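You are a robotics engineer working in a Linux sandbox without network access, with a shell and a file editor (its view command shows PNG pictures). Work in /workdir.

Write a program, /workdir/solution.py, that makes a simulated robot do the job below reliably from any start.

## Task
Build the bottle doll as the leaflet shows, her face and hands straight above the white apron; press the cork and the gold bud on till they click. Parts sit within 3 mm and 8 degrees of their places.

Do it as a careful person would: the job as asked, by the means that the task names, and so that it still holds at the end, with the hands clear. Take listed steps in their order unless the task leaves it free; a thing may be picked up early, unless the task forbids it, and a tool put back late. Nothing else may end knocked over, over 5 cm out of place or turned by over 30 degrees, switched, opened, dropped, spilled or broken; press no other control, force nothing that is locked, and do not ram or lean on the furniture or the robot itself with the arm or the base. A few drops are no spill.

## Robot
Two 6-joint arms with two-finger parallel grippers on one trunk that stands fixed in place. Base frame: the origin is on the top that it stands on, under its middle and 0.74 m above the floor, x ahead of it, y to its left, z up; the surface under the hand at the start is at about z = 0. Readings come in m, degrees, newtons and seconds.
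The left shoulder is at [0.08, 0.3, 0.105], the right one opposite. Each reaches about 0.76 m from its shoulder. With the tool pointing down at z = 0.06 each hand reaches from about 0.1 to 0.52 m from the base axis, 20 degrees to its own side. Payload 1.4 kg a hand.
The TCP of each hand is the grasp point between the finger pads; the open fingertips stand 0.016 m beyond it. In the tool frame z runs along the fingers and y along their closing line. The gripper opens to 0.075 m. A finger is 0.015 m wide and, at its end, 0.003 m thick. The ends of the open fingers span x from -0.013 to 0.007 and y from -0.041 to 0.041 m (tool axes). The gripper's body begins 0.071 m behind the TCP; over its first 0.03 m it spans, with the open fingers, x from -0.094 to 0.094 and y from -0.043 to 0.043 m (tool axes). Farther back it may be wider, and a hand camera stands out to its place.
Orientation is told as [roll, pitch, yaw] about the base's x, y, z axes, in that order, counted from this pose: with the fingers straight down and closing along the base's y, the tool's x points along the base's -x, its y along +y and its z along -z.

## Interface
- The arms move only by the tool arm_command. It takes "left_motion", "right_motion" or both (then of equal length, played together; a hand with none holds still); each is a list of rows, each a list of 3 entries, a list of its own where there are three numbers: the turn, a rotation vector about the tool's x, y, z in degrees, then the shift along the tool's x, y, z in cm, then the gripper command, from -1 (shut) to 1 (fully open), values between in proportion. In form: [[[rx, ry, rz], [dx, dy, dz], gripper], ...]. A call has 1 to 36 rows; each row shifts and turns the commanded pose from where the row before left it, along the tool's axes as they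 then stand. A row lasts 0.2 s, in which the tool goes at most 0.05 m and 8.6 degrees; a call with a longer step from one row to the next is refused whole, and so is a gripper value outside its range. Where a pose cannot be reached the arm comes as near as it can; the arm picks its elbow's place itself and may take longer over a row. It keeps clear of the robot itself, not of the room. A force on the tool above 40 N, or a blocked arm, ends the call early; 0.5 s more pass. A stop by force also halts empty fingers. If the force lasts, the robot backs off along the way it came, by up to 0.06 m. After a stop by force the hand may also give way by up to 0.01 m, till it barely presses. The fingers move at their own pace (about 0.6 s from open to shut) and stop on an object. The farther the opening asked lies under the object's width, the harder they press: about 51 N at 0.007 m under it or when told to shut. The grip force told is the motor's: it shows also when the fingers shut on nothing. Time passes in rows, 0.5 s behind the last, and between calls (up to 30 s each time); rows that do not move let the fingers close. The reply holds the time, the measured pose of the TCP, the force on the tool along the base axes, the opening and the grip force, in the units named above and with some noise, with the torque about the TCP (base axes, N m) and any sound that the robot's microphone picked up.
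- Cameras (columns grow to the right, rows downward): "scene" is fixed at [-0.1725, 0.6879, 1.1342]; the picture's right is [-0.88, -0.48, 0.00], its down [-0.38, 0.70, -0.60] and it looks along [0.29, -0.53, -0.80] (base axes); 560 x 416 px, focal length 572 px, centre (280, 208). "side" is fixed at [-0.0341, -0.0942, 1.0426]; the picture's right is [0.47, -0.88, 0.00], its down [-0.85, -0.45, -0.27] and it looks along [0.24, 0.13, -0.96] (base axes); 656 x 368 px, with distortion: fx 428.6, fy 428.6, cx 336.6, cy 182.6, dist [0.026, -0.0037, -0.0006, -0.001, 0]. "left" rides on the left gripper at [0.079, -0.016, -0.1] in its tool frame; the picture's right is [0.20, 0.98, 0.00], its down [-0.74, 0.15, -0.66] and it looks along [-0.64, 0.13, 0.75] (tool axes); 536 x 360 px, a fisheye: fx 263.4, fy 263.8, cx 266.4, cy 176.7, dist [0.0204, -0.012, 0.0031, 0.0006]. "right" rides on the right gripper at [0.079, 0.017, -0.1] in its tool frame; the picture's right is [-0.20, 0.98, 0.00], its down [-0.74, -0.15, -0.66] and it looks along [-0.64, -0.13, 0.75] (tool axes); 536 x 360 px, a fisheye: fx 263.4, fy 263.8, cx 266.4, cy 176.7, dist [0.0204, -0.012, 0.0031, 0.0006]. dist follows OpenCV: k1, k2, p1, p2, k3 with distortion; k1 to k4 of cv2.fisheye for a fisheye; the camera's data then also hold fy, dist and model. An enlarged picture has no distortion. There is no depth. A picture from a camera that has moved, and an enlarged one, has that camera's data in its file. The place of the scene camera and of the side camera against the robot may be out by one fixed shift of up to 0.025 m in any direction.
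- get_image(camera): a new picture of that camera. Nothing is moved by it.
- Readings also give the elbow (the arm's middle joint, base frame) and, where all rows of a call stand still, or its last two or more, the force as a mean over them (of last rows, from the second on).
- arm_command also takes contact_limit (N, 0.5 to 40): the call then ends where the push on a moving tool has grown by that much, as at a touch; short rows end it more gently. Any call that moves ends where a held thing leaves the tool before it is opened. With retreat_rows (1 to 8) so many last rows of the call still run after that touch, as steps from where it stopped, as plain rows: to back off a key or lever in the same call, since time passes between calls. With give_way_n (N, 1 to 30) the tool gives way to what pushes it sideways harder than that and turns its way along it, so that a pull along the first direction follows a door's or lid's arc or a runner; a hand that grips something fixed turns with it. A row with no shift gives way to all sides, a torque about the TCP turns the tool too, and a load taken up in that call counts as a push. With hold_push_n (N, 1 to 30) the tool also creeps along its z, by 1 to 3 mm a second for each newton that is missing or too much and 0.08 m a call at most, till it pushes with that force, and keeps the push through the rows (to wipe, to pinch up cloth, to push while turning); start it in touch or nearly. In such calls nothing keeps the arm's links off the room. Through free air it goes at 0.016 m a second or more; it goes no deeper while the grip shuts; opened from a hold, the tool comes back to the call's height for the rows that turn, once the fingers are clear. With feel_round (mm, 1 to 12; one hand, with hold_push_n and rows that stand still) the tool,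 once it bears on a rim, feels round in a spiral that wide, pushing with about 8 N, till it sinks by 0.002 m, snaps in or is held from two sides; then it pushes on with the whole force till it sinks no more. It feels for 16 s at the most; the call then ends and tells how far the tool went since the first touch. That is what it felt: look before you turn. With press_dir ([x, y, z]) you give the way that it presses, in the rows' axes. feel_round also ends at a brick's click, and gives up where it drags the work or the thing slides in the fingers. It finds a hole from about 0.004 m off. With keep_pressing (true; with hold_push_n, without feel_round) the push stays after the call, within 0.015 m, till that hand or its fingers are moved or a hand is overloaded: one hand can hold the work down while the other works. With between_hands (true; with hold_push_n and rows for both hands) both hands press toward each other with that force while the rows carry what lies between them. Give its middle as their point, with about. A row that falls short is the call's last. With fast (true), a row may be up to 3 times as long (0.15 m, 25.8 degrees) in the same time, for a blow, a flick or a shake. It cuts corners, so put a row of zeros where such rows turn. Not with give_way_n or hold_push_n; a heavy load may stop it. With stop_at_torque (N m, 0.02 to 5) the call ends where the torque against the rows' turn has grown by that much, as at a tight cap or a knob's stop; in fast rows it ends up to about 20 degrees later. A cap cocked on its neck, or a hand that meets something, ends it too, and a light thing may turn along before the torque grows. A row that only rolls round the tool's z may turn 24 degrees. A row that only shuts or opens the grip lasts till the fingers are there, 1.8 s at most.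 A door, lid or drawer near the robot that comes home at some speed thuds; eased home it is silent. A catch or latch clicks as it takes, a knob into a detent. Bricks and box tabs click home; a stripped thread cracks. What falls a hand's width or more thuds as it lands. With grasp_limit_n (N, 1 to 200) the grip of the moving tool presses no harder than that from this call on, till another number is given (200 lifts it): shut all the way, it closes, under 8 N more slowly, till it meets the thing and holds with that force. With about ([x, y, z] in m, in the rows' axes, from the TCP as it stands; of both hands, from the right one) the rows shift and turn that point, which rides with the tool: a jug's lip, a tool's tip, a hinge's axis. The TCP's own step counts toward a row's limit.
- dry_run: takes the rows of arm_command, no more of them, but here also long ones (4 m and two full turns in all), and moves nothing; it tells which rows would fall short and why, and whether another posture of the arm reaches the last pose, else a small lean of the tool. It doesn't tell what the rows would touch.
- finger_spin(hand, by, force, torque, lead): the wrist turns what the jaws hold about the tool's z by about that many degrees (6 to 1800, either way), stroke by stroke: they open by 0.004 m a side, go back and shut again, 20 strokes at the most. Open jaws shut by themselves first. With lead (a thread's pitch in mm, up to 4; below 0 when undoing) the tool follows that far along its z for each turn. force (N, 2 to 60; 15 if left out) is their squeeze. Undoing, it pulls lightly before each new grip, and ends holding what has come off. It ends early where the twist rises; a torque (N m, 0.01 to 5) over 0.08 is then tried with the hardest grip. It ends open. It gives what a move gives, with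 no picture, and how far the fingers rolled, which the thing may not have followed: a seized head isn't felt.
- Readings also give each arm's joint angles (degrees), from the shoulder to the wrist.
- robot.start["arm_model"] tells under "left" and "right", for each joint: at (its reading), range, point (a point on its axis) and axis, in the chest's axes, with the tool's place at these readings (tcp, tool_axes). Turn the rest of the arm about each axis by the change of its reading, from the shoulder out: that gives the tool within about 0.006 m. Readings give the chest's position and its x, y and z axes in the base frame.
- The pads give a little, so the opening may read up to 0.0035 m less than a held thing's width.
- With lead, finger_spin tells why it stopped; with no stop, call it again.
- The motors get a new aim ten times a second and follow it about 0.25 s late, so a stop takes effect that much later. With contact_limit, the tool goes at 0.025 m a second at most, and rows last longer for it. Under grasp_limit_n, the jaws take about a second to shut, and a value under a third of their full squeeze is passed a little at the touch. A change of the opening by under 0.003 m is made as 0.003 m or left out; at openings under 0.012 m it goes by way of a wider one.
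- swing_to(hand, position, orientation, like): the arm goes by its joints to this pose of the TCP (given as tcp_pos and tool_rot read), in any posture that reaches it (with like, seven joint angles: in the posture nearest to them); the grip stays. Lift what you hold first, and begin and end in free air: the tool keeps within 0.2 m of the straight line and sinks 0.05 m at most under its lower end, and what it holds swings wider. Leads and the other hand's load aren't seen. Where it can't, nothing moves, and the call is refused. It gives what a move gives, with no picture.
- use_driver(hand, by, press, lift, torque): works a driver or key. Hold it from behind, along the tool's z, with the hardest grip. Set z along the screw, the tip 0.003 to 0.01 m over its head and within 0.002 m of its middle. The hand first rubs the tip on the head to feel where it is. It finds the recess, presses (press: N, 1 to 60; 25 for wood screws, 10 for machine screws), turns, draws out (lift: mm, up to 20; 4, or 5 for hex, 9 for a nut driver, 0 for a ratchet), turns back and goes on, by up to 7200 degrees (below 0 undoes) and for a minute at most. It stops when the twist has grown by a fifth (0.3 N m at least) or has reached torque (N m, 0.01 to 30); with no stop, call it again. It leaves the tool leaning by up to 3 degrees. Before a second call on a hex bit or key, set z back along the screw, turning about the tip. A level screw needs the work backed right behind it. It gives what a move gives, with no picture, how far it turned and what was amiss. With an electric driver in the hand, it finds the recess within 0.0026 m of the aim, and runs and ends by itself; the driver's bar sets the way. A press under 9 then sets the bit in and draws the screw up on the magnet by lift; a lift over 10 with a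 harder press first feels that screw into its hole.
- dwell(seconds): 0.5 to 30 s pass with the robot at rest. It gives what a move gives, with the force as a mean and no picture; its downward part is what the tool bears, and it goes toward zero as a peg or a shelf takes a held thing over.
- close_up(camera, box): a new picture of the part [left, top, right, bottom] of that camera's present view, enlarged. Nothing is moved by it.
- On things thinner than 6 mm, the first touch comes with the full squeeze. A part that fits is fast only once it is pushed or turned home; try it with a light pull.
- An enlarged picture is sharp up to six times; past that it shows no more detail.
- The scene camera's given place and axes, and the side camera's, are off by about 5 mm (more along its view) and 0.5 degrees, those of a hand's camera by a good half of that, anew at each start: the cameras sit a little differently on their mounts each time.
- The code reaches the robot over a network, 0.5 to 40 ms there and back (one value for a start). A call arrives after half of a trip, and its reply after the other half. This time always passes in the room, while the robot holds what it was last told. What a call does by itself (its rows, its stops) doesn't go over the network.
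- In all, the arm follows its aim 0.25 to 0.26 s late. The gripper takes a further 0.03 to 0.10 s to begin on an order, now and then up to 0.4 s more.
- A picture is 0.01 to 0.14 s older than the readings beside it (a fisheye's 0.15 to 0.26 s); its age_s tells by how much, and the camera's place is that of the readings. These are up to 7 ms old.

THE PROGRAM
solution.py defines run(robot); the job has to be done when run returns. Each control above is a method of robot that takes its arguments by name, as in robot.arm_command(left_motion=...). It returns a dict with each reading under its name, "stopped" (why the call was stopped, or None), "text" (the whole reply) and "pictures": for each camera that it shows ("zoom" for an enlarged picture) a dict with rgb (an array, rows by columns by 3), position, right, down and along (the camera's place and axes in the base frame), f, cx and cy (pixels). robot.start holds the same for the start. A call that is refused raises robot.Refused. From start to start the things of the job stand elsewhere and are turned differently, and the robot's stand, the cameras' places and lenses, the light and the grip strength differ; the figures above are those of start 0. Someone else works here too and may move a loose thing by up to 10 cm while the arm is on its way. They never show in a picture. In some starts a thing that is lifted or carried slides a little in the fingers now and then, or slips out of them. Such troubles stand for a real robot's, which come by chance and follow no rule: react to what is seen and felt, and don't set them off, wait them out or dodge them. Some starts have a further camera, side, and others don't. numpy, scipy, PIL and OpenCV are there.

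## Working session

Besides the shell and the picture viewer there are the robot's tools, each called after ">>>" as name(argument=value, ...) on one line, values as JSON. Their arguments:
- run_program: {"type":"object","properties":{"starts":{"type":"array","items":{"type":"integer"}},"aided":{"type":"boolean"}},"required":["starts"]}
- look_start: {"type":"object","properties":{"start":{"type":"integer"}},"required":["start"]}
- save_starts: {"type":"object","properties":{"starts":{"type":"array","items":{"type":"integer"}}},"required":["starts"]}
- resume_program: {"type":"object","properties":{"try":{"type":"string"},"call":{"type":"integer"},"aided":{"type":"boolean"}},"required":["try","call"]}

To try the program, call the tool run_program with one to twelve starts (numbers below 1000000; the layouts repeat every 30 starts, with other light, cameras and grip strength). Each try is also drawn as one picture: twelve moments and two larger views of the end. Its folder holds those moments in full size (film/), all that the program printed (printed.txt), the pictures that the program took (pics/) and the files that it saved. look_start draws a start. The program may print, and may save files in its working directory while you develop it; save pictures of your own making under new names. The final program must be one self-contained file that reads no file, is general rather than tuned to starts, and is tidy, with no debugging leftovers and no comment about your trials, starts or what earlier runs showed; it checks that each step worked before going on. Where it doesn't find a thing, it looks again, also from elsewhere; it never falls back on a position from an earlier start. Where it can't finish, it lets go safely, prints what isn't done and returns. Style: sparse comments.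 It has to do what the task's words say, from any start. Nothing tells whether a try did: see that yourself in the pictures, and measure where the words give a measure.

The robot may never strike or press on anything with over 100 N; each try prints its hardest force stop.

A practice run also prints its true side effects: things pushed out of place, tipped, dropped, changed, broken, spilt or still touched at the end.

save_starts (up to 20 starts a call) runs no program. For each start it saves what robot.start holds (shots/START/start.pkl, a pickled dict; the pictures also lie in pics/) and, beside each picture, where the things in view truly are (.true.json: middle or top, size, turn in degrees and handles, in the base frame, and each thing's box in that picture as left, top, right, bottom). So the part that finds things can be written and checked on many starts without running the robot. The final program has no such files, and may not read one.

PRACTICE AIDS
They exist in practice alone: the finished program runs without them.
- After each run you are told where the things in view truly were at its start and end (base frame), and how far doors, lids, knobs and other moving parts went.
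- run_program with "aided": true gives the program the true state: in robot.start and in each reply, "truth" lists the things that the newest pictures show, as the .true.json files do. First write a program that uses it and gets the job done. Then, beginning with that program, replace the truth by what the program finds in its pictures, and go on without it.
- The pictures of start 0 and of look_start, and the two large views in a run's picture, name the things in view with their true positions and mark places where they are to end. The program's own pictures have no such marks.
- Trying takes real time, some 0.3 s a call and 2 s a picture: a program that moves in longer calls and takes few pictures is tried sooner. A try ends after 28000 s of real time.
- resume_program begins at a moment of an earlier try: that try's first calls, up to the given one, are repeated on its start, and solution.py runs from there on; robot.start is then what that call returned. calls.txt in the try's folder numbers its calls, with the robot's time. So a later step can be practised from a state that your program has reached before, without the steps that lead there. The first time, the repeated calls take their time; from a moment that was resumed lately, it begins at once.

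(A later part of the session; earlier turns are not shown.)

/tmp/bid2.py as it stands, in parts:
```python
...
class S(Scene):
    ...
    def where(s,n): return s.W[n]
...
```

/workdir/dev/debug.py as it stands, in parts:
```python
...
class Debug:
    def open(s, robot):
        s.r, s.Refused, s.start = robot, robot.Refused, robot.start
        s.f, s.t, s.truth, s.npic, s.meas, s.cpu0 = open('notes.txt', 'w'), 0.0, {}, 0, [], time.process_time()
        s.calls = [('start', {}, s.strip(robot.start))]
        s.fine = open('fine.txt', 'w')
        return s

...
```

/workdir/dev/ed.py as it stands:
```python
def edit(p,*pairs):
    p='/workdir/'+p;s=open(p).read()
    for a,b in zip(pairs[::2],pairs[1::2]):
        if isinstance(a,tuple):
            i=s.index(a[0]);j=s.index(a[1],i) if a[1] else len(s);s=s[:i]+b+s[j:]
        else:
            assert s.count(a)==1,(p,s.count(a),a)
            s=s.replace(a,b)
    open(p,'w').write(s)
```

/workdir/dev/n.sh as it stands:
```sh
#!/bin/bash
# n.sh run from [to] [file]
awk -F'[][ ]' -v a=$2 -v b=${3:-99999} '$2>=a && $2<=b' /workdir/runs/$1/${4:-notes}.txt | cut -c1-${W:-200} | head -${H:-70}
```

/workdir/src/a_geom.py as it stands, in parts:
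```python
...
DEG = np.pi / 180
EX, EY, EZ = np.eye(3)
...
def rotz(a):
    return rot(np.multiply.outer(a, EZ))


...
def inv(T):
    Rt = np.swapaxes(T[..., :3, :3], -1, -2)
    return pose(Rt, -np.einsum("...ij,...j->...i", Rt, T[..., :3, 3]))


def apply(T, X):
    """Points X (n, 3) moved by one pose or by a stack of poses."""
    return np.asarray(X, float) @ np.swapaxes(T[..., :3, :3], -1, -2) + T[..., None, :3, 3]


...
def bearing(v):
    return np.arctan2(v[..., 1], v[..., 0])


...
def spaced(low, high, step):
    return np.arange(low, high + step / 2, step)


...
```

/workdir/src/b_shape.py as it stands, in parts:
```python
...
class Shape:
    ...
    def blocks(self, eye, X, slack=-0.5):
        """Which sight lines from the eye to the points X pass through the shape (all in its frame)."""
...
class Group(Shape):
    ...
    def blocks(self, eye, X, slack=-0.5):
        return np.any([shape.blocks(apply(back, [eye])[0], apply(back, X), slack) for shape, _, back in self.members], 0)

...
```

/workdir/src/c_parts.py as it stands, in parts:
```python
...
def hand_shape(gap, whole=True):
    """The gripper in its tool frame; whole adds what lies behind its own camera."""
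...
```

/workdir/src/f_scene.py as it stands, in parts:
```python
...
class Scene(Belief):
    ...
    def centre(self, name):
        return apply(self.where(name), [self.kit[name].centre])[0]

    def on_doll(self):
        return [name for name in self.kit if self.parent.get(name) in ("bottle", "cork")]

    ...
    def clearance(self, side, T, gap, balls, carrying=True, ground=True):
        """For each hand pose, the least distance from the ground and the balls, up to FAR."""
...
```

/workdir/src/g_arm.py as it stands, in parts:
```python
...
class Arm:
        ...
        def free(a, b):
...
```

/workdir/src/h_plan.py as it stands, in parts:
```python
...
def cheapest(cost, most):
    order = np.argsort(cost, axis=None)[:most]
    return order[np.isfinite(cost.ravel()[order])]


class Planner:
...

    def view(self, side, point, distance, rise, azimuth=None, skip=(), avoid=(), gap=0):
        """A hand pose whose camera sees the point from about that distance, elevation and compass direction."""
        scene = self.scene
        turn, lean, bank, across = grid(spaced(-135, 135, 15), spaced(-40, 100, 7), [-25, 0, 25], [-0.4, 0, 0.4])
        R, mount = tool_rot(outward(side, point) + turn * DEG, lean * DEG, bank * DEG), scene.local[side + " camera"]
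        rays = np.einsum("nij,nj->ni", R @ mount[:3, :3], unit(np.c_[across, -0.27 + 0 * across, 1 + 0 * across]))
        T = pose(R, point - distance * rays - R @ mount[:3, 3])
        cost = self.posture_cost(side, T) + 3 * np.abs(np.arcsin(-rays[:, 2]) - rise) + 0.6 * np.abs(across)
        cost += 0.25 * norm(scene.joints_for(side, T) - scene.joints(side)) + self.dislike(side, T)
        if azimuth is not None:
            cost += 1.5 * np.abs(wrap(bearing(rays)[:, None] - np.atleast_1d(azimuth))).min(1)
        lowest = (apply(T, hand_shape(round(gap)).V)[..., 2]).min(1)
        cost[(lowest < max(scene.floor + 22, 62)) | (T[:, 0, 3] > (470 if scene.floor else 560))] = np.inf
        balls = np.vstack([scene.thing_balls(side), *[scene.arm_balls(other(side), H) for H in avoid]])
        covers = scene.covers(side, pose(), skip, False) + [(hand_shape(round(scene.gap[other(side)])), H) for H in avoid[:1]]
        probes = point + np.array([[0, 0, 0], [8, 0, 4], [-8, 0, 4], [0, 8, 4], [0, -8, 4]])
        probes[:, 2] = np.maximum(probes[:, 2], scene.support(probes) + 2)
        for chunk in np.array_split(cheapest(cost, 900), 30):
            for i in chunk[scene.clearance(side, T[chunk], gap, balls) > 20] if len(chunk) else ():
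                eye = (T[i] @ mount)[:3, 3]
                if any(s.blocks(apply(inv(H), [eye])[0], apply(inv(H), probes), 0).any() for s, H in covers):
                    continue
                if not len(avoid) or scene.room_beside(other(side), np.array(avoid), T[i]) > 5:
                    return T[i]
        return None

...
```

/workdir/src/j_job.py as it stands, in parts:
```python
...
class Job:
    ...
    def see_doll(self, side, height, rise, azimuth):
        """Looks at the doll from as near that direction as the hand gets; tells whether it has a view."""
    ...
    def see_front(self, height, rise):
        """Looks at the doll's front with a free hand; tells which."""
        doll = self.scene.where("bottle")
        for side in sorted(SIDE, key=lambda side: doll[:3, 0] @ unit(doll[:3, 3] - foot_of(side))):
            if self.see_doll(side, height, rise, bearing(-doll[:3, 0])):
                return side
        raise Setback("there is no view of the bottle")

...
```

```bash
cd /workdir && W=170 H=12 dev/n.sh 019_start168 188 200 fine; echo; W=170 H=12 dev/n.sh 019_start161 386 395 fine; echo;  W=170 H=12 dev/n.sh 019_start165 55 66 fine; echo; W=170 H=12 dev/n.sh 019_start177 450 458 fine; echo; W=170 H=12 dev/n.sh 019_start156 516 526 fine; ls dev; cat dev/fk.sh
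```

```text
[188 295s c68]    see p55 r bodice sc 0.51 n 204 pt 0.83 su 1.4 d 1.9 0.3 off[ 0.9  0.2 -1.1] tilt 0.1/0 dyaw 0.0
[188 295s c68] sits bodice [ 0.2 -0.   0.1 -0.2] off[ 0.9  0.2 -1.1] tilt 0.1/0 dyaw 0.0 | off[ 1.7 -0.2 -0.1] tilt 0.1/0 dyaw 0.3
[188 295s c68] DONE bodice
[188 295s c68] plan necklace left 1.43
[191 300s c69]    see p56 l necklace sc 0.04 n 237 pt 0.31 su -1.0 UNSEEN d 3.1 1.2 off[61.3 16.8 -0.5] tilt 0.0/0
[192 300s c73] identify necklace [(0.0, 0.1, 19), (-0.0, 0.09, 19), (-0.04, 0.09, 19), (-0.05, 0.08, 19), (-0.06, 0.02, 71), (-0.06, 0.04, 33)]
[192 300s c73]    see p57 l necklace sc 0.10 n 339 pt 0.62 su -2.0 UNSEEN d 0.0 0.0 
[193 305s c73] SETBACK the necklace isn't as it was

[389 571s c109]    see p109 r large pot sc 0.02 n 339 pt 0.18 su -1.0 UNSEEN d 0.7 0.1 off[-51.   52.2   0.1] tilt 0.0/0
[390 571s c111] identify large pot [(-1.32, 0.0, 0), (-1.35, 0.0, 68), (-1.36, 0.0, 78), (-1.37, 0.0, 84), (-1.41, 0.0, 78), (-1.45, 0.0, 88)]
[390 571s c111]    see p110 r large pot sc 0.00 n 0 pt 0.00 su -2.0 UNSEEN d 0.0 0.0 
[391 574s c111] SETBACK the large pot isn't as it was

[55 122s c47]    see p23 l bottle sc 0.31 n 336 pt 0.72 su 3.0 d 3.4 24.4 off[-0.3 -2.4 -0. ] tilt 0.3/0 dyaw 92.3
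[59 131s c49] apron -93.0 3.999999999999989
[59 131s c49]    see p24 l bottle sc 0.45 n 335 pt 0.84 su 2.2 d 3.1 93.6 off[-1.3 -2.2  0. ] tilt 0.2/0 dyaw -1.2
[60 132s c49] SETBACK the bottle isn't as it was
[65 143s c51]    see p25 r bottle sc 0.44 n 340 pt 0.82 su 2.2 d 4.4 1.0 off[-1.4 -1.7  0. ] tilt 0.2/0 dyaw -1.3

[455 662s c123]    see p122 r large pot sc 0.36 n 235 pt 0.80 su 1.4 d 14.8 30.2 off[-4.7 -1.7  6.9] tilt 112.5/113
[455 662s c123] SETBACK the large pot isn't as it was
[455 662s c123] plan large pot right 1.06
[458 666s c124]    see p123 r large pot sc 0.41 n 253 pt 0.83 su 3.5 d 6.0 1.7 off[-1.3 -0.5  4.6] tilt 113.3/113

[516 767s c138]    see p134 r cork sc 0.54 n 272 pt 0.87 su 1.4 d 1.4 0.7 off[3.1 0.6 0.3] tilt 0.6/1
[517 767s c139]    see p135 r large pot sc 0.50 n 311 pt 0.83 su 0.4 d 0.7 0.1 off[ 3.3  0.6 -0.5] tilt 0.6/1
[517 767s c139] sits large pot [0.8 0.5 1.  0. ] off[ 3.3  0.6 -0.5] tilt 0.6/1 | off[ 3.2  1.8 -0.1] tilt 0.4/0 dyaw 0.3
[517 767s c139] DONE large pot
[517 767s c139] plan small pot right 1.49
[520 776s c140]    see p136 r small pot sc 0.01 n 328 pt 0.07 su -1.0 UNSEEN d 0.3 0.0 off[-76.9   4.2   0. ] tilt 0.0/0
[521 776s c143] identify small pot [(-0.77, 0.03, 114), (-0.77, 0.03, 114), (-0.78, 0.03, 114), (-0.85, 0.01, 2), (-0.93, 0.01, 113), (-0.95, 0.02, 5)]
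[521 776s c143]    see p137 r small pot sc 0.03 n 378 pt 0.09 su -2.0 UNSEEN d 0.0 0.0 
[522 781s c143] SETBACK the small pot isn't as it was
bid.py
bid.sh
block.py
boxfit.py
build.py
campose.py
colours.py
cover.py
debug.py
depth.py
e1.py
e2.py
e3.py
e4.py
ed.py
errmodel.py
exp.py
fake.py
fitfingers.py
fitfingers2.py
fitpar.py
fitpar2.py
fk.sh
initviews.py
kin0.py
lean.py
lib.py
lib0.py
log0.py
models.py
n.sh
par.json
series.py
show.py
showp.py
spill.py
trace.py
tsurvey.py
views.pkl
x1.py
x2.py
#!/bin/bash
cd /workdir; export OMP_NUM_THREADS=1 OPENBLAS_NUM_THREADS=1
timeout 570 python3 dev/fake.py - $1 > /tmp/f0.txt 2>&1 &
timeout 570 python3 dev/fake.py - $2 > /tmp/f1.txt 2>&1; wait; cat /tmp/f0.txt /tmp/f1.txt | cut -c1-300 | uniq -f2 | head -70
```

```bash
cd /workdir && cat runs/01[4-9]_start*/notes.txt | grep -h SETBACK | sed 's/^\[[^]]*\] SETBACK //' | sed -E 's/the (bottle|sash|bodice|necklace|cork|head|pad|large pot|small pot|bud)/X/' | cut -c1-110 | sort | uniq -c | sort -rn | head -30; cat dev/fake.py
```

```text
     79 X isn't as it was
     43 X sticks
     17 X is hidden
     15 the left arm stopped: left hand out of reach, approached as far as the arm can
     12 the right arm stopped: right hand out of reach, approached as far as the arm can
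      5 X isn't where it was
      4 the right arm stopped: stopped in row 11 (right hand): the arm was blocked; the commanded pose is now the meas
      4 the doll isn't where it was
      3 the grip on X isn't right
      3 X is out of reach this way
      2 the right arm stopped: stopped in row 4 (right hand): the arm was blocked; the commanded pose is now the measu
      2 the left arm stopped: stopped in row 4 (left hand): the arm was blocked; the commanded pose is now the measure
      2 the fingers don't get round X
      2 X has shifted in the fingers
      1 the right arm stopped: stopped in row 5 (right hand): the held thing left the tool; the commanded pose is now 
      1 the right arm stopped: stopped in row 1 (right hand): the held thing left the tool; the commanded pose is now 
      1 the left arm stopped: stopped in row 7 (left hand): the held thing left the tool; the commanded pose is now th
      1 the left arm finds no free way
      1 a move was refused: row 1 steps farther than a row can; nothing moved
      1 X isn't seen under the bud
      1 X can't be gripped
# kinematic dry run of the job with perfect sight
exec(open('/workdir/dev/lib.py').read())
np.set_printoptions(precision=1)
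_kit=make_kit();make_kit=lambda:_kit
class Fake:
    class Refused(Exception): pass
    def __init__(s,start):
        s.start=start;s.T={k:read_pose(start,k) for k in SIDE};s.gap={k:75. for k in SIDE};s.t=0;s.n=0;s.job=None
    def arm_command(s,**k):
        k.pop('grasp_limit_n',0);(key,rows),=k.items();side=key[:-7];s.n+=1
        for w,d,g in rows:
            assert norm(w)<=8.6 and norm(d)<=5,(w,d)
            s.T[side]=s.T[side]@twist(np.r_[np.array(d)*10,np.array(w)*DEG]);s.t+=.2
            if slack_of(inverse(s.T[side],side))<-1*DEG: DBG.say('SLACK',inverse(s.T[side],side)/DEG)
        s.gap[side]=(g+1)*37.5;a=s.job.arms[side];Tr=dict(s.T)
        if a.force.any():
            q=q0=inverse(s.T[side],side)
            for _ in range(30): q=q+.5*(q0-pushing(q,side,a.force))
            Tr[side]=forward(q,side)
            if a.force[2]<-1:
                n=[n for n in s.job.scene.kit if s.job.scene.parent.get(n)==side][0];Tr[side]=shifted(s.job.scene.read[side],-s.job.scene.misfit(n)[1]*EZ)
                if a.force[2]==-18: LOG.append(f'lean{np.arccos(-Tr[side][2,2])/DEG:.0f} dq{np.abs(q0-q).max()/DEG:.0f}')
        sc=s.job.scene;s.t+=.5
        for n,p in sc.kit.items():
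            if sc.holder(n) and g==-1 and hand_shape(int(p.width-4)).distance(apply(inv(sc.where(side))@sc.where(n),p.shape.points)).min()<0: s.gap[side]=p.width
        r={'stopped':None,'text':'','heard':'snap' if a.force[2]<-16 else None,'t':s.t}
        for k in SIDE: r.update({k+'_tcp_pos':Tr[k][:3,3]/1000,k+'_tool_rot':Rotation.from_matrix(Tr[k][:3,:3]@DOWN).as_euler('xyz',True),k+'_finger_gap':s.gap[k]/1000,k+'_contact_force':[0,0,0]})
        return r
class D3(Quiet):
    def say(s,*a):
        if VERB or a[0] in('SETBACK','GIVE UP','SLACK'): print('  ',f'{time.time()-T0:.0f}',*a,flush=True)
        if a[0]=='plan': LOG.append(f'{a[1][:5]} {a[3]}')
        if a[0]=='set down': LOG.append('sd')
        if len(LOG)>26 or LOG[-12:].count('sd')>3: raise GiveUp('loop')
        if a[0]=='aligned' and not a[3]: LOG.append('UNWATCHED')
DBG=D3();VERB=len(sys.argv)>3
def truth_of(n):
    out={}
    for f in glob.glob(f'shots/{n}/pics/*.true.json'): out.update({TRUE[t['name']]:t for t in json.load(open(f))['things'] if t['name'] in TRUE})
    return out
class J(Job):
    def begin(s):
        for side,a in s.arms.items(): a.glide(pose(tool_rot(0,10*DEG),np.r_[a.T[:2,3]-[15,0],185]));s.park(side)
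        return True
    def take_stock(s):
        rng=np.random.default_rng(N);sc=s.scene
        for n,t in sorted(truth_of(N).items(),key=lambda x:x[0] in sc.kit):
            R=rotz((t['yaw']+(-90 if n in sc.kit else 90))*DEG);c=1000*np.array(t['centre']);p=c-R@BBOX[n]
            if n not in sc.kit: p[2]=0
            elif 3<t['tilt']<177:
                best=None
                for a in rng.uniform(0,6.28,72):
                    Q=rot(t['tilt']*DEG*(rotz(a)@EX))@R;T=pose(Q,c-Q@BBOX[n]);X=apply(T,sc.shapes[n].points);T=shifted(T,(18*(c[2]>30)-X[:,2].min())*EZ)
                    sc.floor=-50;d=sc.above_ground(apply(T,sc.shapes[n].points)).min();d=abs(d)
                    if best is None or d<best[0]: best=d,T
                R,p=best[1][:3,:3],best[1][:3,3]
            else: p[2]=18 if n=='cork' or t['foot_top_z'][0]>.01 else 0
            sc.put(n,'table',pose(R,p),spread(.1,.1))
        sc.floor=72
        for n in sc.kit:
            c=sc.centre(n);c[2]=sc.support(c[None])[0]
            if not s.face(n,c): LOG.append('NOVIEW '+n)
        sc.floor=0;return True
    def look(s,*a): s.scene.score=1;return True
    def line_up(s,*a): pass
    def find(s,n): raise GiveUp(n)
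    def ground(s,n):
        sc=s.scene;T=sc.where(n)
        if tilt_of(T)<(40 if sc.kit[n].flips else 22)*DEG: sc.put(n,'table',pose(swing(T[:3,2],EZ)@T[:3,:3],np.r_[T[:2,3],sc.support(T[None,:3,3])[0]]),spread(.1,.1))
        LOG.append(f't{tilt_of(T)/DEG:.0f}')
for N in (range(int(sys.argv[1]),int(sys.argv[2])) if sys.argv[1]!='-' else eval(sys.argv[2]+',')):
    T0=time.time();LOG=[];r=Fake(pickle.load(open(f'shots/{N}/start.pkl','rb')));j=J(r.start and r);r.job=j
    try: j.build();j.withdraw()
    except (GiveUp,Setback) as e: LOG.append('FAIL '+str(e))
    print(N,f'{time.time()-T0:.0f}s {r.t:.0f}s {r.n}',j.scene.where('bottle')[:2,3],', '.join(LOG),flush=True)
```

```bash
cd /workdir && grep -l "left the tool" runs/01[4-9]_start*/notes.txt; grep -n "\.view(\|see_doll(\|see_front(" src/*.py; grep -n "def blocks" -A22 src/b_shape.py; cat src/c_parts.py
```

```text
runs/014_start76/notes.txt
runs/015_start64/notes.txt
runs/018_start125/notes.txt
src/j_job.py:120:                T = None if scene.carried(side) else self.planner.view(side, spot + scene.kit[name].centre, reach, rise, skip=[name])
src/j_job.py:139:        side = self.see_front(part.seat + part.centre[2], 22 * DEG)
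src/j_job.py:300:            T = self.planner.view(watcher, point, distance, 12 * DEG, across, ["bottle", name, *scene.on_doll()], poses)
src/j_job.py:487:    def see_doll(self, side, height, rise, azimuth):
src/j_job.py:490:        T = self.planner.view(side, apply(scene.where("bottle"), [height * EZ])[0], 260, rise, azimuth, ["bottle", *scene.on_doll()])
src/j_job.py:499:    def see_front(self, height, rise):
src/j_job.py:503:            if self.see_doll(side, height, rise, bearing(-doll[:3, 0])):
src/j_job.py:511:        side = self.see_front(height, 22 * DEG)
src/j_job.py:522:            self.see_doll(other(side), height - 15, 15 * DEG, sight + np.array([-0.5, 0.5]) * np.pi)
src/j_job.py:602:                self.see_front(55, 35 * DEG)
162:    def blocks(self, eye, X, slack=-0.5):
163-        """Which sight lines from the eye to the points X pass through the shape (all in its frame)."""
164-        d = unit(eye - X)
165-        mid = np.sum((self.middle - X) * d, -1)
166-        chord = self.radius ** 2 - norm(X + mid[:, None] * d - self.middle) ** 2
167-        half = np.sqrt(np.maximum(chord, 0))
168-        start, end = np.maximum(mid - half, 1.0), np.minimum(mid + half, norm(eye - X))
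169-        hit, i = np.zeros(len(X), bool), np.flatnonzero(end > start)
170-        s = start[i, None] + (end - start)[i, None] * np.linspace(0, 1, 22 + int(self.radius / 2)) ** 1.3
171-        hit[i] = (self.distance(X[i, None] + s[..., None] * d[i, None]) < slack).any(1)
172-        return hit
173-
174-    def outline(self, eye, most=400):
175-        """Edges seen from the eye: points, outward directions, inner and outer paints."""
176-        g = np.einsum("ij,ij->i", self.N, self.V - eye)
177-        i, j = self.links[(g[self.links[:, 0]] < 0) != (g[self.links[:, 1]] < 0)].T
178-        s = (g[i] / (g[i] - g[j]))[:, None]
179-        X, m = self.V[i] + s * (self.V[j] - self.V[i]), unit(self.N[i] + s * (self.N[j] - self.N[i]))
180-        even = np.unique(np.round(X / self.step) @ [1, 1e3, 1e6], return_index=True)[1]
181-        limb = X[even], m[even], self.paint[i[even]], np.full(len(even), ANY)
182-        X, m, inner, outer = (np.concatenate(pair) for pair in zip(limb, facing_creases(self.creases, eye)))
183-        keep = shuffled(len(X))[:most]
184-        keep = keep[~self.blocks(eye, X[keep])]
--
211:    def blocks(self, eye, X, slack=-0.5):
212-        return np.any([shape.blocks(apply(back, [eye])[0], apply(back, X), slack) for shape, _, back in self.members], 0)
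213-
214-    def outline(self, eye, most=400):
215-        edges, share = [], 1.5 * most / sum(shape.radius for shape, _, _ in self.members)
216-        for shape, T, back in self.members:
217-            X, m, inner, outer = shape.outline(apply(back, [eye])[0], int(share * shape.radius) + 1)
218-            edges.append((apply(T, X), m @ T[:3, :3].T, inner, outer))
219-        X, m, inner, outer = map(np.concatenate, zip(*edges))
220-        keep = ~self.blocks(eye, X)
221-        return X[keep], m[keep], inner[keep], outer[keep]
222-
223-
224-class Solid:
225-    """Convex blocks, each given by its corners; the edges of the first so many are used in fitting."""
226-
227-    def __init__(self, blocks, paint, edged=None, step=1.5, padding=None):
228-        self.padding = np.array(padding or [0] * len(blocks), float)[:len(blocks)]
229-        hulls = [ConvexHull(corners) for corners in blocks]
230-        self.planes = [np.unique(h.equations.round(5), axis=0) for h in hulls]
231-        self.V = np.vstack([h.points[h.vertices] for h in hulls])
232-        self.V_padding = np.repeat(self.padding, [len(h.vertices) for h in hulls])
233-        self.middle = (self.V.min(0) + self.V.max(0)) / 2
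--
250:    def blocks(self, eye, X, slack=-0.5):
251-        hit = np.zeros(len(X), bool)
252-        for p in self.planes:
253-            start, end = X @ p[:, :3].T + p[:, 3] - slack, p[:, :3] @ eye + p[:, 3] - slack
254-            cross = start / np.where(np.abs(start - end) < 1e-9, 1e-9, start - end)
255-            enter, leave = np.where(start > 0, cross, 0).max(1), np.where(end > 0, cross, 1).min(1)
256-            hit |= (enter < leave) & ~((start > 0) & (end > 0)).any(1)
257-        return hit
258-
259-    def outline(self, eye, most=400):
260-        X, m, inner, outer = facing_creases(self.creases, eye)
261-        keep = np.flatnonzero((outer == ANY) & ~self.blocks(eye, eye + 3 * (X + 0.4 * m - eye), 0))
262-        keep = keep[shuffled(len(keep))[:most]]
263-        return X[keep], m[keep], inner[keep], outer[keep]
264-
265-
266-class Slab(Solid):
267-    """One block, fitted by all its edges; only its top has a known colour."""
268-
269-    def outline(self, eye, most=400):
270-        creases = self.creases[::1 + len(self.creases) // (2 * most)].copy()
271-        creases[:, 15:] = np.where(creases[:, [8, 11]] > 0.9, self.paint, ANY)
272-        return facing_creases(creases, eye)


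# ---------------------------------------------------------------- the kit

DRESS = belly((27.8, 0), (28, 44), (20.1, 80), "red", (2, 3.9), 10)


def dress_radius(z):
    return np.interp(z, [p[1] for p in DRESS], [p[0] for p in DRESS])


def half_apron(z):
    return np.interp(z, [14, 76], [39.4, 21.4]) * DEG


def bottle_shape():
    body = banded(DRESS[:-1] + [(20.1, 80, "skin")], (0, 1.7, "yellow"), (1.7, 12.4, "green"), (12.4, 14.3, "yellow"))
    neck = [(12.5, 80, "skin"), (12.5, 128.7, "skin"), (11.2, 130, "skin"), (9.7, 130, "skin"), (8.7, 129, "any"),
            (8.7, 95, "any"), (0, 95, "any")]

    def border(angle, z, left, right):
        r, higher = dress_radius(z), dress_radius(z + 1)
        e = np.c_[np.cos(angle), np.sin(angle), 0 * angle]
        return painted_line(e * r[:, None] + np.outer(z, EZ), unit(e + np.outer(r - higher, EZ)), left, right)

    def apron(V, paint):
        front = (np.abs(bearing(V)) < half_apron(V[:, 2])) & (V[:, 2] < 76.7)
        return np.where(front & (paint == colour("red")), colour("white"), paint)

    z = np.linspace(16, 76, 50)
    lines = [border(half_apron(z), z, "white", "red"), border(-half_apron(z), z, "red", "white")]
    return Shape([[(0, 0, "any")] + body + neck], 1.6, 0.7, apron, lines)


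def bodice_shape():
    lathes = [belly((17.3, 0), (19.4, 19.3), (16.4, 28), "green", (1.1, 2.2), 5) + bore(12.9, 28, "green", 1.0)]
    arm = np.array([[0.1, 19.3, 21.6], [2.1, 28.8, 15.6], [8.6, 33, 8.2], [21.7, 21.2, 8.1], [24.8, 4.5, 12.4]])
    for P in (arm, arm * [1, -1, 1]):
        lathes += [rod(P[0], P[1], 4.6, "green"), ball(P[2], 3.3, "skin"), ball(P[3], 3.3, "skin"), ball(P[4], 4.5, "skin")]
        lathes += [rod(a, b, 3.3, "skin") for a, b in zip(P[1:], P[2:])]
    return Shape(lathes)


def head_shape():
    radii, middle = np.array([19.4, 19.4, 20]), 18 * EZ
    skull = [(19.4 * np.cos(t), 18 + 20 * np.sin(t), "black") for t in np.linspace(-1, 1, 25) * np.arcsin(0.9)]

    def oval(turn, rise, width, height, inside, outside):
        t = np.linspace(0, 2 * np.pi, int(140 * width))
        y, z = width * np.cos(t), height * np.sin(t)
        N = np.c_[np.sqrt(1 - y * y - z * z), y, z] @ (rotz(turn * DEG) @ rot(-rise * DEG * EY)).T
        line = painted_line(middle + radii * N, N, inside, outside)
        return line[line[:, 2] > 0.3]

    def face(V, paint):
        d = (V - middle) / radii @ rot(24 * DEG * EY)
        inside = (d[:, 0] > 0) & (np.hypot(d[:, 1] / 0.9, d[:, 2] / 0.882) < 1) & (norm(d) > 0.99)
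        return np.where(inside, colour("skin"), paint)

    lines = [oval(0, -24, 0.9, 0.882, "skin", "black")] + [oval(s, 2.1, 0.193, 0.104, "white", "skin") for s in (21.4, -21.4)]
    return Shape([skull + bore(3.35, 36, "black"), ball([-22.1, 0, 17.3], 9.1, "black")], 0.9, paint=face, lines=lines)


def pot_shape(radius, height, paint):
    r, h = radius, height
    wall = belly((0.52 * r, 0), (0.97 * r, 0.41 * h), (0.555 * r, 0.8 * h), paint, (3, 3))
    wall += [(0.555 * r, 0.87 * h, paint), (0.693 * r, 0.937 * h, paint), (0.693 * r, h, paint)]
    wall = banded(wall, (0.25 * h, 0.285 * h, "white"), (0.285 * h, 0.633 * h, "any"), (0.633 * h, 0.668 * h, "white"))
    return Shape([wall + bore(3.4, h, paint)], 0.8)


def ring_shape(core, radius, height, hole, paint):
    return Shape([belly((core, 0), (radius, height / 2), (core, height), paint, (3, 3), 4) + bore(hole, height, paint)], 0.8)


def necklace_shape():
    pearls = [ball(rotz(a) @ [17.9, 0, 4.5], 4.1, "white") for a in np.arange(13) * 2 * np.pi / 13]
    return Shape([[(15.1, 0, "gold"), (15.1, 9, "gold")] + bore(12.9, 9, "gold", 1.0)] + pearls, 0.9)


def cork_shape():
    return Shape([[(0, -13, "any"), (7, -13, "any"), (8.3, -11, "any"), (8.3, 0, "skin"), (12.5, 0, "skin"), (12.5, 5, "skin"),
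                   (3, 5, "stem"), (3, 108.5, "stem"), (2, 109.5, "stem"), (0, 109.5, "stem")]])


def bud_shape():
    corners = np.array([(6.45, 0), (8.4, 3.75), (8.45, 9), (7.55, 13.7), (4, 18.9), (0.8, 22)])
    rounded = [b + 0.15 * (end - b) for a, b, c in zip(corners, corners[1:], corners[2:]) for end in (a, c)]
    wall = [(r, z, "gold") for r, z in [corners[0], *rounded, corners[-1], (0, 22)]]
    socket = [(0, 9, "any"), (3.2, 9, "any"), (3.2, 0.8, "gold"), (4, 0, "gold")]
    around = rotz(spaced(0, 354, 6) * DEG) @ EX
    return Shape([wall + socket], 0.6, lines=[painted_line(8.45 * around + 9 * EZ, around, "gold", "gold")])


NECK_TOP, STEM_TOP = 130.0, 239.5


class Part:
    """seat and entry: the height of its foot on the finished doll, and where it first meets the neck or stem.

    width and holds: where the fingers grip it. lies: its tilt in degrees when it lies on its side.
    """

    def __init__(self, shape, paints, seat, entry, width, holds, lies=0, traits="", weight=0.0):
        self.shape, self.paints, self.seat, self.entry = shape, paints.split(), seat, entry
        self.width, self.holds, self.lies, self.weight = width, holds, lies * DEG, weight
        self.faces, self.flips, self.clicks, self.round = (trait in traits for trait in ("faces", "flips", "clicks", "round"))
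        self.centre = EZ * shape.middle[2]


def make_kit():
    return {
        "bottle": Part(bottle_shape(), "red", 0, 0, 25, [104, 116], 90, "faces", 3.8),
        "sash": Part(ring_shape(20.7, 20.7, 10, 12.9, "yellow"), "yellow", 80, NECK_TOP, 41.4, [7], 0, "round flips"),
        "bodice": Part(bodice_shape(), "green", 90, NECK_TOP, 38.8, [20, 22.5], 0, "faces"),
        "necklace": Part(necklace_shape(), "white gold", 118, NECK_TOP, 43.5, [4.8], 0, "flips"),
        "cork": Part(cork_shape(), "stem skin", 130, NECK_TOP + 13, 6, [24, 36, 50], 95, "round clicks"),
        "head": Part(head_shape(), "black", 135, STEM_TOP, 39, [18], 0, "faces"),
        "pad": Part(ring_shape(13.25, 14.45, 8, 3.4, "pink"), "pink", 171, STEM_TOP, 28.2, [5.5], 0, "round flips"),
        "large pot": Part(pot_shape(21, 28, "orange"), "orange", 179, STEM_TOP, 40.8, [11.6], 113, "round"),
        "small pot": Part(pot_shape(16, 22, "blue"), "blue", 207, STEM_TOP, 31, [9.1], 113, "round"),
        "bud": Part(bud_shape(), "gold", 230.5, STEM_TOP, 17, [6.5], 92, "round clicks"),
    }


BOARD_TOP = 18.0
BOARD = Slab([box([-119.6, 119.6], [-99.6, 99.6], [0, BOARD_TOP])], "wood", step=4)
PEGS = np.array([[x, y, z] for x, y in ((-59, 44), (47, 43), (59, -44), (-47, -43), (0, 0)) for z in (21, 25)], float)
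SHEET = pose(rot(27 * DEG * EY))
LEAFLET = Solid([apply(SHEET, box([0, 3], [-210, 210], [0, 297]))], "white", step=5)

# Sections through a finger: z, its edges in x, its inner and outer face in y.
FINGER = [(15, -4.7, 6.8, -0.05, 2.85), (-13.5, -30, 6.7, 0.6, 8.1), (-55, -69, 6.7, 3.55, 25.8)]


@lru_cache(maxsize=200)
def hand_shape(gap, whole=True):
    """The gripper in its tool frame; whole adds what lies behind its own camera."""
    cuts = [np.array([[far, inner, z], [near, inner, z], [near, outer, z], [far, inner + 2, z]]) + EY * gap / 2
            for z, far, near, inner, outer in FINGER]
    root = np.vstack([cuts[2], box([-98, 7], [gap / 2 + 4, gap / 2 + 27], [-72, -58])])
    pieces = [np.vstack(cuts[:2]), np.vstack(cuts[1:]), root]
    blocks = [piece * [1, s, 1] for piece in pieces for s in (1, -1)] + [box([-98, 7], [-43, 43], [-90, -68])]
    if whole:
        blocks += [box([-76, -12], [-32, 32], [-235, -90]), box([70, 100], [-30, 30], [-128, -96]),
                   box([-15, 75], [-20, 20], [-132, -112])]
    shape = Solid(blocks, "grey", 0 if whole else 4, 0.8, [0, 0, 1, 1, 3, 3, 4, 5, 6, 5])
    shape.creases = shape.creases[shape.creases[:, 2] > -45]
    return shape
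```

```bash
cd /workdir && python3 - <<'E'
exec(open('/workdir/dev/ed.py').read())
edit('src/h_plan.py',
'''    def view(self, side, point, distance, rise, azimuth=None, skip=(), avoid=(), gap=0):
        """A hand pose whose camera sees the point from about that distance, elevation and compass direction."""
        scene = self.scene
''','''    def view(self, side, point, distance, rise, azimuth=None, skip=(), avoid=(), higher=0):
        """A hand pose whose camera sees the point from about that distance, elevation and compass direction.

        higher: how far above the point the hand's own fingers have to leave the view free.
        """
        scene = self.scene
''',
"lowest = (apply(T, hand_shape(round(gap)).V)[..., 2]).min(1)","lowest = apply(T, hand_shape(0).V)[..., 2].min(1)",
'''        for chunk in np.array_split(cheapest(cost, 900), 30):
            for i in chunk[scene.clearance(side, T[chunk], gap, balls) > 20] if len(chunk) else ():
                eye = (T[i] @ mount)[:3, 3]
''','''        ring = point + higher * EZ + 13 * rotz(spaced(0, 315, 45) * DEG) @ EX
        for chunk in np.array_split(cheapest(cost, 900), 30):
            for i in chunk[scene.clearance(side, T[chunk], 0, balls) > 20] if len(chunk) else ():
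                eye = (T[i] @ mount)[:3, 3]
                if higher and hand_shape(0, False).blocks(mount[:3, 3], apply(inv(T[i]), ring), 1).any():
                    continue
''')
edit('src/j_job.py',
'''    def see_doll(self, side, height, rise, azimuth):''','''    def see_doll(self, side, height, rise, azimuth, higher=0):''',
'''        T = self.planner.view(side, apply(scene.where("bottle"), [height * EZ])[0], 260, rise, azimuth, ["bottle", *scene.on_doll()])
''','''        point = apply(scene.where("bottle"), [height * EZ])[0]
        T = self.planner.view(side, point, 260, rise, azimuth, ["bottle", *scene.on_doll()], higher=higher)
''',
'''    def see_front(self, height, rise):''','''    def see_front(self, height, rise, higher=0):''',
'''bearing(-doll[:3, 0])):''','''bearing(-doll[:3, 0]), higher):''',
'''        side = self.see_front(height, 22 * DEG)
''','''        higher = part.seat + part.centre[2] - height
        side = self.see_front(height, 22 * DEG, higher)
''',
'''sight + np.array([-0.5, 0.5]) * np.pi)''','''sight + np.array([-0.5, 0.5]) * np.pi, higher + 15)''')
E
cat src/i_find.py
```

```text
# ---------------------------------------------------------------- finding things

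CELL = 4.0
GROUND = np.stack(np.meshgrid(spaced(92, 640, CELL), spaced(-600, 600, CELL), [0.0], indexing="ij"), -1)[:, :, 0]
TABLE_RGB = np.array([131.0, 135.5, 132.0])
CORK_HOLE = np.array([65.0, -45.0, BOARD_TOP])


def mean_under(image, mask):
    return cv2.filter2D(image.astype(np.float32), -1, (mask / mask.sum()).astype(np.float32), borderType=cv2.BORDER_CONSTANT)


@lru_cache(maxsize=None)
def attitudes(part):
    """Rotations that sample all the ways a part may lie."""
    step = min(20 * DEG, 9 / part.shape.radius)
    tilts = [0, 20, 40, 60, 78, 94, 113, 135, 157, 180][:6 if part.flips else None] if part.shape.radius < 50 else [0, 93]
    axes = [rotz(a) @ rot(t * DEG * EY) @ EZ for t in tilts
            for a in np.linspace(0, 2 * np.pi, 1 + int(2 * np.pi * np.sin(t * DEG) / step), endpoint=False)]
    return (swing(EZ, np.array(axes))[:, None] @ rotz(spaced(0, 336 * part.faces, 24) * DEG)).reshape(-1, 3, 3)


def uncovered(pic, covers):
    """A mask of the picture that is 1 where none of the covers is in the way."""
    uv = np.stack(np.meshgrid(*(np.arange(2, n, 4) for n in pic.size)), -1)
    rays = pic.rays(uv.reshape(-1, 2))
    free = in_view(pic, 900 * rays, covers, 0) & (rays[:, 2] > 0.45)
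    return cv2.erode(cv2.resize(free.reshape(uv.shape[:2]).astype(np.uint8), tuple(pic.size.tolist())), np.ones((7, 7), np.uint8))


def lookup(pic, image, X):
    """Values of an image that belongs to the picture, at the table-frame points X; 0 outside of it."""
    uv = pic.project((X - pic.pose[:3, 3]) @ pic.pose[:3, :3]).astype(np.float32)
    return cv2.remap(image.astype(np.float32), uv[..., 0], uv[..., 1], cv2.INTER_LINEAR)


@lru_cache(maxsize=2000)
def outline_from(shape, direction):
    return shape.outline(shape.middle + (170 + 2 * shape.radius) * unit(direction), 130)[:2]


class Patch:
    """An enlarged picture boiled down to how much each spot speaks for each paint, and for an edge of each slant."""

    def __init__(self, pic, shape, distance, covers):
        self.pic, self.shape = pic, shape
        self.cell = max(1.2, shape.radius / 22) * pic.f[0] / distance
        uv = np.stack(np.meshgrid(*(np.arange(0, n, self.cell) for n in pic.size)), -1)
        F = features(sample(pic, uv, 0.35 * self.cell))
        free = in_view(pic, (distance - 0.3 * shape.radius) * pic.rays(uv.reshape(-1, 2)), covers, 0).reshape(F.shape[:2])
        like = np.array([likeness(F, paint) ** 0.5 for paint in range(ANY + 1)])
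        for plain in (norm(F[..., 1:]) < 0.2, like[colour("wood")] > 0.7):
            if (plain & free).mean() > 0.2:
                like = like * (1 - 0.6 * np.exp(-0.5 * norm((F - np.median(F[plain & free], 0)) / [0.3, 0.06, 0.07]) ** 2))
        like[ANY] = like[[paint for paint in np.unique(shape.paint) if paint != ANY]].max(0)
        dx, dy = (CONTRAST * (features(sample(pic, uv + d, 0.2 * self.cell)) - features(sample(pic, uv - d, 0.2 * self.cell)))
                  for d in 0.55 * self.cell * np.eye(2))
        energy = norm(dx) ** 2 + norm(dy) ** 2 + 0.1 ** 2
        edges = [(norm(dx * np.cos(a) + dy * np.sin(a)) ** 2 / energy) ** 2 for a in np.arange(8) * np.pi / 8]
        edges = [cv2.GaussianBlur(cv2.dilate(edge.astype(np.float32), np.ones((3, 3))), (0, 0), 0.7) for edge in edges]
        edges = [edge - 0.6 * cv2.blur(edge, (11, 11)) for edge in edges]
        self.evidence = (np.concatenate([like - 0.42, edges]) * free).astype(np.float32)

    def slide(self, poses, most, edges=3.0):
        """Each pose shifted across the picture to where it covers most evidence, and how much that is."""
        shape, skin, rim = self.shape, self.shape.skin[:260], 2 * most + 2
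        padded = np.pad(self.evidence, ((0, 0), (rim, rim), (rim, rim)))
        windows = np.lib.stride_tricks.sliding_window_view(padded, (2 * most + 1,) * 2, (1, 2))
        covered, moved = [], []
        for T, eye in zip(poses, unit(inv(poses)[:, :3, 3] - shape.middle)):
            X = apply(T, shape.V[skin])
            area = -np.sum(unit(X) * (shape.N[skin] @ T[:3, :3].T), -1)
            E, m = outline_from(shape, tuple(np.round(4 * eye)))
            uv = self.pic.project(np.vstack([X[area > 0], apply(T, E)]))
            slant = np.round(bearing(m @ T[:3, :3].T) * 8 / np.pi).astype(int) % 8
            u, v = np.clip(np.round(uv / self.cell).astype(int) + rim - most, 0, np.array(windows.shape[2:0:-1]) - 1).T
            weights = np.r_[4 * area[area > 0] / len(skin), np.full(len(E), edges / len(E))].astype(np.float32)
            total = np.tensordot(weights, windows[np.r_[shape.paint[skin][area > 0], ANY + 1 + slant], v, u], 1)
            shift = (np.array(np.unravel_index(total.argmax(), total.shape))[::-1] - most) * self.cell
            centre = apply(T, [shape.middle])[0]
            covered.append(total.max())
            moved.append(shifted(T, self.pic.rays(self.pic.project(centre) + shift) * norm(centre) - centre))
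        return np.array(covered), np.array(moved)


def lookalikes(part, T, up):
    """Other attitudes about the same middle that a fit is easily mistaken for."""
    turns = [swing(EZ, up @ T[:3, :3])] + list(rot(12 * DEG * np.array([EX, -EX, EY, -EY, EZ, -EZ][:6 if part.faces else 4])))
    if "black" in part.paints:
        turns += list(rot(np.outer(spaced(24, 336, 24) * DEG, EX)))
    return T @ pose(turns, part.centre - np.array(turns) @ part.centre)


class Finder:
    """Spots things in wide pictures, and makes out how they lie in enlarged ones."""

    def __init__(self, scene):
        self.scene, self.pictures = scene, []

    def balance(self, side):
        """Channel gains that give the table its usual colour."""
        rgb = np.vstack([pic.rgb[:110, 60:-60].reshape(-1, 3)[::7] for pic in self.pictures if pic.camera == side])
        plain = rgb[norm(features(rgb)[:, 1:]) < 0.22]
        return (TABLE_RGB / np.median(plain, 0)).astype(np.float32) if len(plain) > 500 else np.ones(3, np.float32)

    def replay(self, pictures):
        """Goes through earlier pictures, with the arms taken to be where they were then."""
        now = self.scene.reply
        for pic in pictures:
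            self.scene.note(pic.reply)
            yield pic
        self.scene.note(now)

    def review(self):
        scene = self.scene
        for pic in self.replay(self.pictures):
            pic.pose, pic.F = scene.where(pic.camera + " camera"), features(cv2.GaussianBlur(pic.rgb * pic.gain, (0, 0), 0.8))
            pic.free = uncovered(pic, scene.covers(pic.camera, pic.pose, list(scene.kit) + list(BOARDS)))

    def measure_board(self, side, name):
        """Calibrates an arm on a board, beginning with the picture that shows most of it."""
        if name in self.scene.parent:
            rim = apply(self.scene.where(name), BOARD.creases[:, :3])[None]
            shown = {pic: lookup(pic, pic.free, rim).mean() for pic in self.pictures if pic.camera == side}
            for pic in self.replay(sorted((pic for pic in shown if shown[pic] > 0.3), key=shown.get, reverse=True)):
                self.scene.measure(pic, name, spread([6, 6, 0.1], [0.02, 0.02, 1]))

    def from_above(self, height):
        """For each wide picture: the ground's colour features, and a weight for how well it shows them."""
        X = GROUND + np.multiply.outer(height, EZ)
        return [(lookup(pic, pic.F, X), (lookup(pic, pic.free, X) > 0.99) * np.clip(unit(pic.pose[:3, 3] - X)[..., 2] / 0.35 - 1, 0, 1))
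                for pic in self.pictures]

    def spot_fixtures(self):
        self.review()
        self.spot_boards()
        doubt = self.scene.P.copy()
        for _ in range(2):
            self.scene.P = doubt.copy()
            for side in SIDE:
                self.measure_board(side, side + " board")
        for side in SIDE:
            self.measure_board(side, other(side) + " board")
        self.review()
        if "leaflet" not in self.scene.parent:
            self.spot_leaflet()
            self.review()

    def spot_boards(self):
        maps = self.from_above(BOARD_TOP)
        wood = sum((np.sqrt(likeness(F, colour("wood"))) - 0.35) * w for F, w in maps) / (sum(w for _, w in maps) + 0.3)
        k = spaced(-180, 180, CELL)
        offsets, yaws = np.stack(np.meshgrid(k, k, [0], indexing="ij"), -1)[:, :, 0], spaced(-45, 45, 3) * DEG
        beyond = [(np.abs(offsets @ rotz(yaw))[..., :2] - BOARD.V.max(0)[:2]).max(-1) for yaw in yaws]
        scores = np.array([mean_under(wood, b < 0) - 0.3 * mean_under(wood, (b > 0) & (b < 20)) for b in beyond])
        for name, sign in zip(BOARDS, (1, -1)):
            yaw, i, j = np.unravel_index(np.argmax(scores * (sign * GROUND[..., 1] > 0)), scores.shape)
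            DBG.note("board", name, scores[yaw, i, j])  #D
            if name not in self.scene.parent and scores[yaw, i, j] > 0.2:
                self.scene.put(name, "table", pose(rotz(yaws[yaw]), GROUND[i, j]), spread([14, 14, 0.2], [0.05, 0.05, 4]))

    def spot_leaflet(self):
        """Looks for its grid of drawings on white paper."""
        y, slant = spaced(-460, 460, 6), spaced(11, 287, 6)
        across, up = np.meshgrid(spaced(-228, 228, 6), slant, indexing="ij")
        near = np.min([np.hypot(across - a, (up - b) * 0.7) for a in (152, 54, -48, -149) for b in (216, 130, 47)], 0)
        drawn, blank, beside = near < 17, (near > 30) & (np.abs(across) < 208) & (up < 255), np.abs(across) > 214
        layers = []
        for pic in self.pictures:
            ink = np.clip(norm(pic.F[..., 1:]) / 0.25, 0, 1)
            layers.append(np.dstack([ink, np.clip((pic.F[..., 0] - 5.0) / 0.2, -1, 1) * (1 - ink)]) * pic.free[..., None])

        def best_of(xs, yaws):
            found = []
            for x, yaw in zip(*grid(xs, yaws)):
                X = apply(pose(rotz(yaw * DEG), x * EX) @ SHEET, np.stack(grid([0], y, slant), -1)).reshape(len(y), -1, 3)
                ink, paper = np.moveaxis(sum(lookup(pic, layer, X) for pic, layer in zip(self.pictures, layers)), -1, 0)
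                score = mean_under(ink, drawn) + mean_under(0.3 * paper - ink, blank) - 0.12 * mean_under(paper, beside)
                found.append((score[:, len(slant) // 2].max(), x, y[score[:, len(slant) // 2].argmax()], yaw))
            return max(found)

        _, x, _, yaw = best_of(spaced(470, 610, 14), spaced(-8, 8, 4))
        score, x, y, yaw = best_of(x + spaced(-9, 9, 3), yaw + spaced(-3, 3, 1))
        DBG.note("leaflet", score)  #D
        if score > 0.4:
            self.scene.put("leaflet", "table", pose(rotz(yaw * DEG), x * EX) @ pose(p=y * EY), spread(3, 1))

    def candidates(self, name):
        """Spots where the wide pictures show a patch of the part's colour, the likeliest first."""
        scene, part = self.scene, self.scene.kit[name]
        ground = scene.support(GROUND)
        radius = {"bottle": 28, "cork": 11}.get(name, part.width / 2) / CELL
        alike, shown = 0, 0.25
        for F, w in self.from_above(ground + (45 if name == "bottle" else min(part.centre[2], 12))):
            like = np.max([likeness(F, colour(paint)) for paint in part.paints], 0) ** 0.5
            for plain in ((w > 0) & (ground > 0), (w > 0) & (ground == 0)):
                if plain.sum() > 200:
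                    like = like * (1 - np.exp(-0.5 * norm((F - np.median(F[plain], 0)) / [0.45, 0.07, 0.08]) ** 2))
            alike, shown = alike + like * w, shown + w
        alike, k = alike / shown, np.arange(-int(radius) - 7, int(radius) + 8)
        r, quarter = np.hypot(k[:, None], k), np.arctan2(k[:, None], k) // (np.pi / 2) % 4
        around = np.max([mean_under(alike, (r > radius + 2.5) & (r < radius + 7) & (quarter == i)) for i in range(4)], 0)
        score = mean_under(alike, r < 0.85 * radius) - 0.8 * around
        for known in scene.things():
            if known in scene.kit and known != name and scene.holder(known) == "table":
                score[norm(GROUND[..., :2] - scene.centre(known)[:2]) < scene.kit[known].width / 2 + 3] = 0
        for foot, size in [(foot_of(side), 95) for side in SIDE] + [(0 * EZ, 120)]:
            score[norm(GROUND[..., :2] - foot[:2]) < size] = 0
        score[np.abs(GROUND[..., 1]) > 564] = 0
        spots = []
        while len(spots) < 4 and score.max() > 0.03:
            at = np.unravel_index(score.argmax(), score.shape)
            spots.append(GROUND[at] + ground[at] * EZ)
            DBG.note("candidate", name, spots[-1], score[at])  #D
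            score[norm(GROUND - GROUND[at]) < 30] = 0
        return spots

    def guesses(self, patch, camera, part, R, spot, resting):
        """Poses in the camera's frame, one for each attitude and each level of ground that fits the picture."""
        heights = -((patch.shape.points - part.centre) @ R[:, 2].T).min(0) * resting

        def laid(spot):
            return inv(camera) @ pose(R, spot + np.outer(heights, EZ) - R @ part.centre)

        few = shuffled(len(R))[:150]
        cover, poses = patch.slide(laid(spot)[few], 22, 1)
        ray = camera[:3, :3] @ apply(poses[cover.argmax()], [part.centre])[0]
        spots = [camera[:3, 3] + ray]
        if resting:
            rise, around = heights[few][cover.argmax()], box([-7, 7], [-7, 7], [0])
            spots = [camera[:3, 3] + ray * (level + rise - camera[2, 3]) / ray[2] - rise * EZ for level in (0, BOARD_TOP)]
            spots = [x for x in spots if (np.abs(self.scene.support(x + around) - x[2]) < 1).any()] or spots
        return [patch.slide(laid(x), 7) for x in spots]

    def merits(self, fits, patch, camera, part, parent):
        """How well each fit explains the picture's edges and colours, and how likely the part is to lie so."""
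        cover = patch.slide(np.array([fit.T for fit in fits]), 0, 0)[0]
        score, length = np.array([(fit.score, fit.length) for fit in fits]).T
        merit = 0.1 + (score - 0.1) * length / max(length[score.argmax()], 1) + 0.3 * (cover / max(cover.max(), 0.1) - 1)
        for i, fit in enumerate(fits):
            X, tilt = apply(camera @ fit.T, patch.shape.points), tilt_of(camera @ fit.T)
            merit[i] -= fit.count < 40
            if parent == "table":
                merit[i] -= 0.03 * max(abs((X[:, 2] - self.scene.support(X)).min()) - 5, 0)
                merit[i] += 0.1 * (np.abs(tilt - [0, part.lies, np.pi]).min() < 9 * DEG) + (0.02 + 0.08 * part.clicks) * (tilt < 9 * DEG)
            elif parent not in SIDE:
                merit[i] -= max(np.sin(tilt) - 0.1, 0)
        return merit

    def identify(self, pic, name, spot, parent, least):
        """Makes out how a part lies that is on the ground near the spot, or else has its centre there."""
        scene, part = self.scene, self.scene.kit[name]
        (shape, members), camera, R = scene.figure(name), scene.where(pic.camera + " camera"), attitudes(part)
        R = R[R[:, 2, 2] > 0.999] if members[1:] else R
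        covers = scene.covers(pic.camera, camera, members)
        patch, starts = Patch(pic, shape, norm(spot + 2 * BOARD_TOP * (parent == "table") * EZ - camera[:3, 3]), covers), []
        for left, guesses in self.guesses(patch, camera, part, R, spot, parent == "table"):
            for k in range(10):
                i = np.argmax(left - 1e6 * (R[:, 2, 2] < 0.999) * (k <= part.faces))
                starts.append(guesses[i])
                agree = np.einsum("nij,ij->nj", R, R[i])
                left[(agree.min(1) if part.faces else agree[:, 2]) > np.cos(26 * DEG)] = -np.inf
        root = np.diag(1 / spread(0.25 * part.shape.radius, 20)) @ adjoint(pose(p=-part.centre))
        reaches = np.array([4.5, 3, 2, 1.4, 1.1]) * max(1, part.shape.radius / 40)
        fits = []
        for _ in range(2):
            rough = [refine(shape, pic, T, reaches, covers, (T, root), 200) for T in starts]
            fits += [refine(shape, pic, fit.T, [1.5, 1.0, 1.0], covers, (fit.T, root), 900) for fit in rough]
            merit = self.merits(fits, patch, camera, part, parent)
            starts = lookalikes(part, fits[merit.argmax()].T, camera[2, :3])
        fit = fits[merit.argmax()]
        turn, doubt = apron_turn(pic, fit.T, covers) if name == "bottle" else (0, 0)
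        if doubt:
            fit = refine(shape, pic, fit.T @ pose(rotz(turn)), [2, 1, 1], covers)
        paint = paint_score(shape, pic, fit.T, covers)
        seen = merit.max() > 0.2 and fit.score > least and paint > 0.5
        if parent == "table" and {"yellow", "gold"} & set(part.paints):
            seen &= spill(shape, pic, fit.T, covers) < 0.27
        DBG.note("identify", name, [(round(m, 2), round(f.score, 2), round(tilt_of(camera @ f.T) / DEG)) for m, f in sorted(zip(merit.tolist(), fits), key=lambda x: -x[0])[:6]])  #D
        if seen:
            scene.put(name, parent, inv(scene.where(parent)) @ camera @ fit.T, spread(25, 20))
            scene.absorb(pic, name, shape, fit)
        DBG.measured(scene, pic, name, fit.T, fit, paint, False, -2, seen)  #D
        return seen
```

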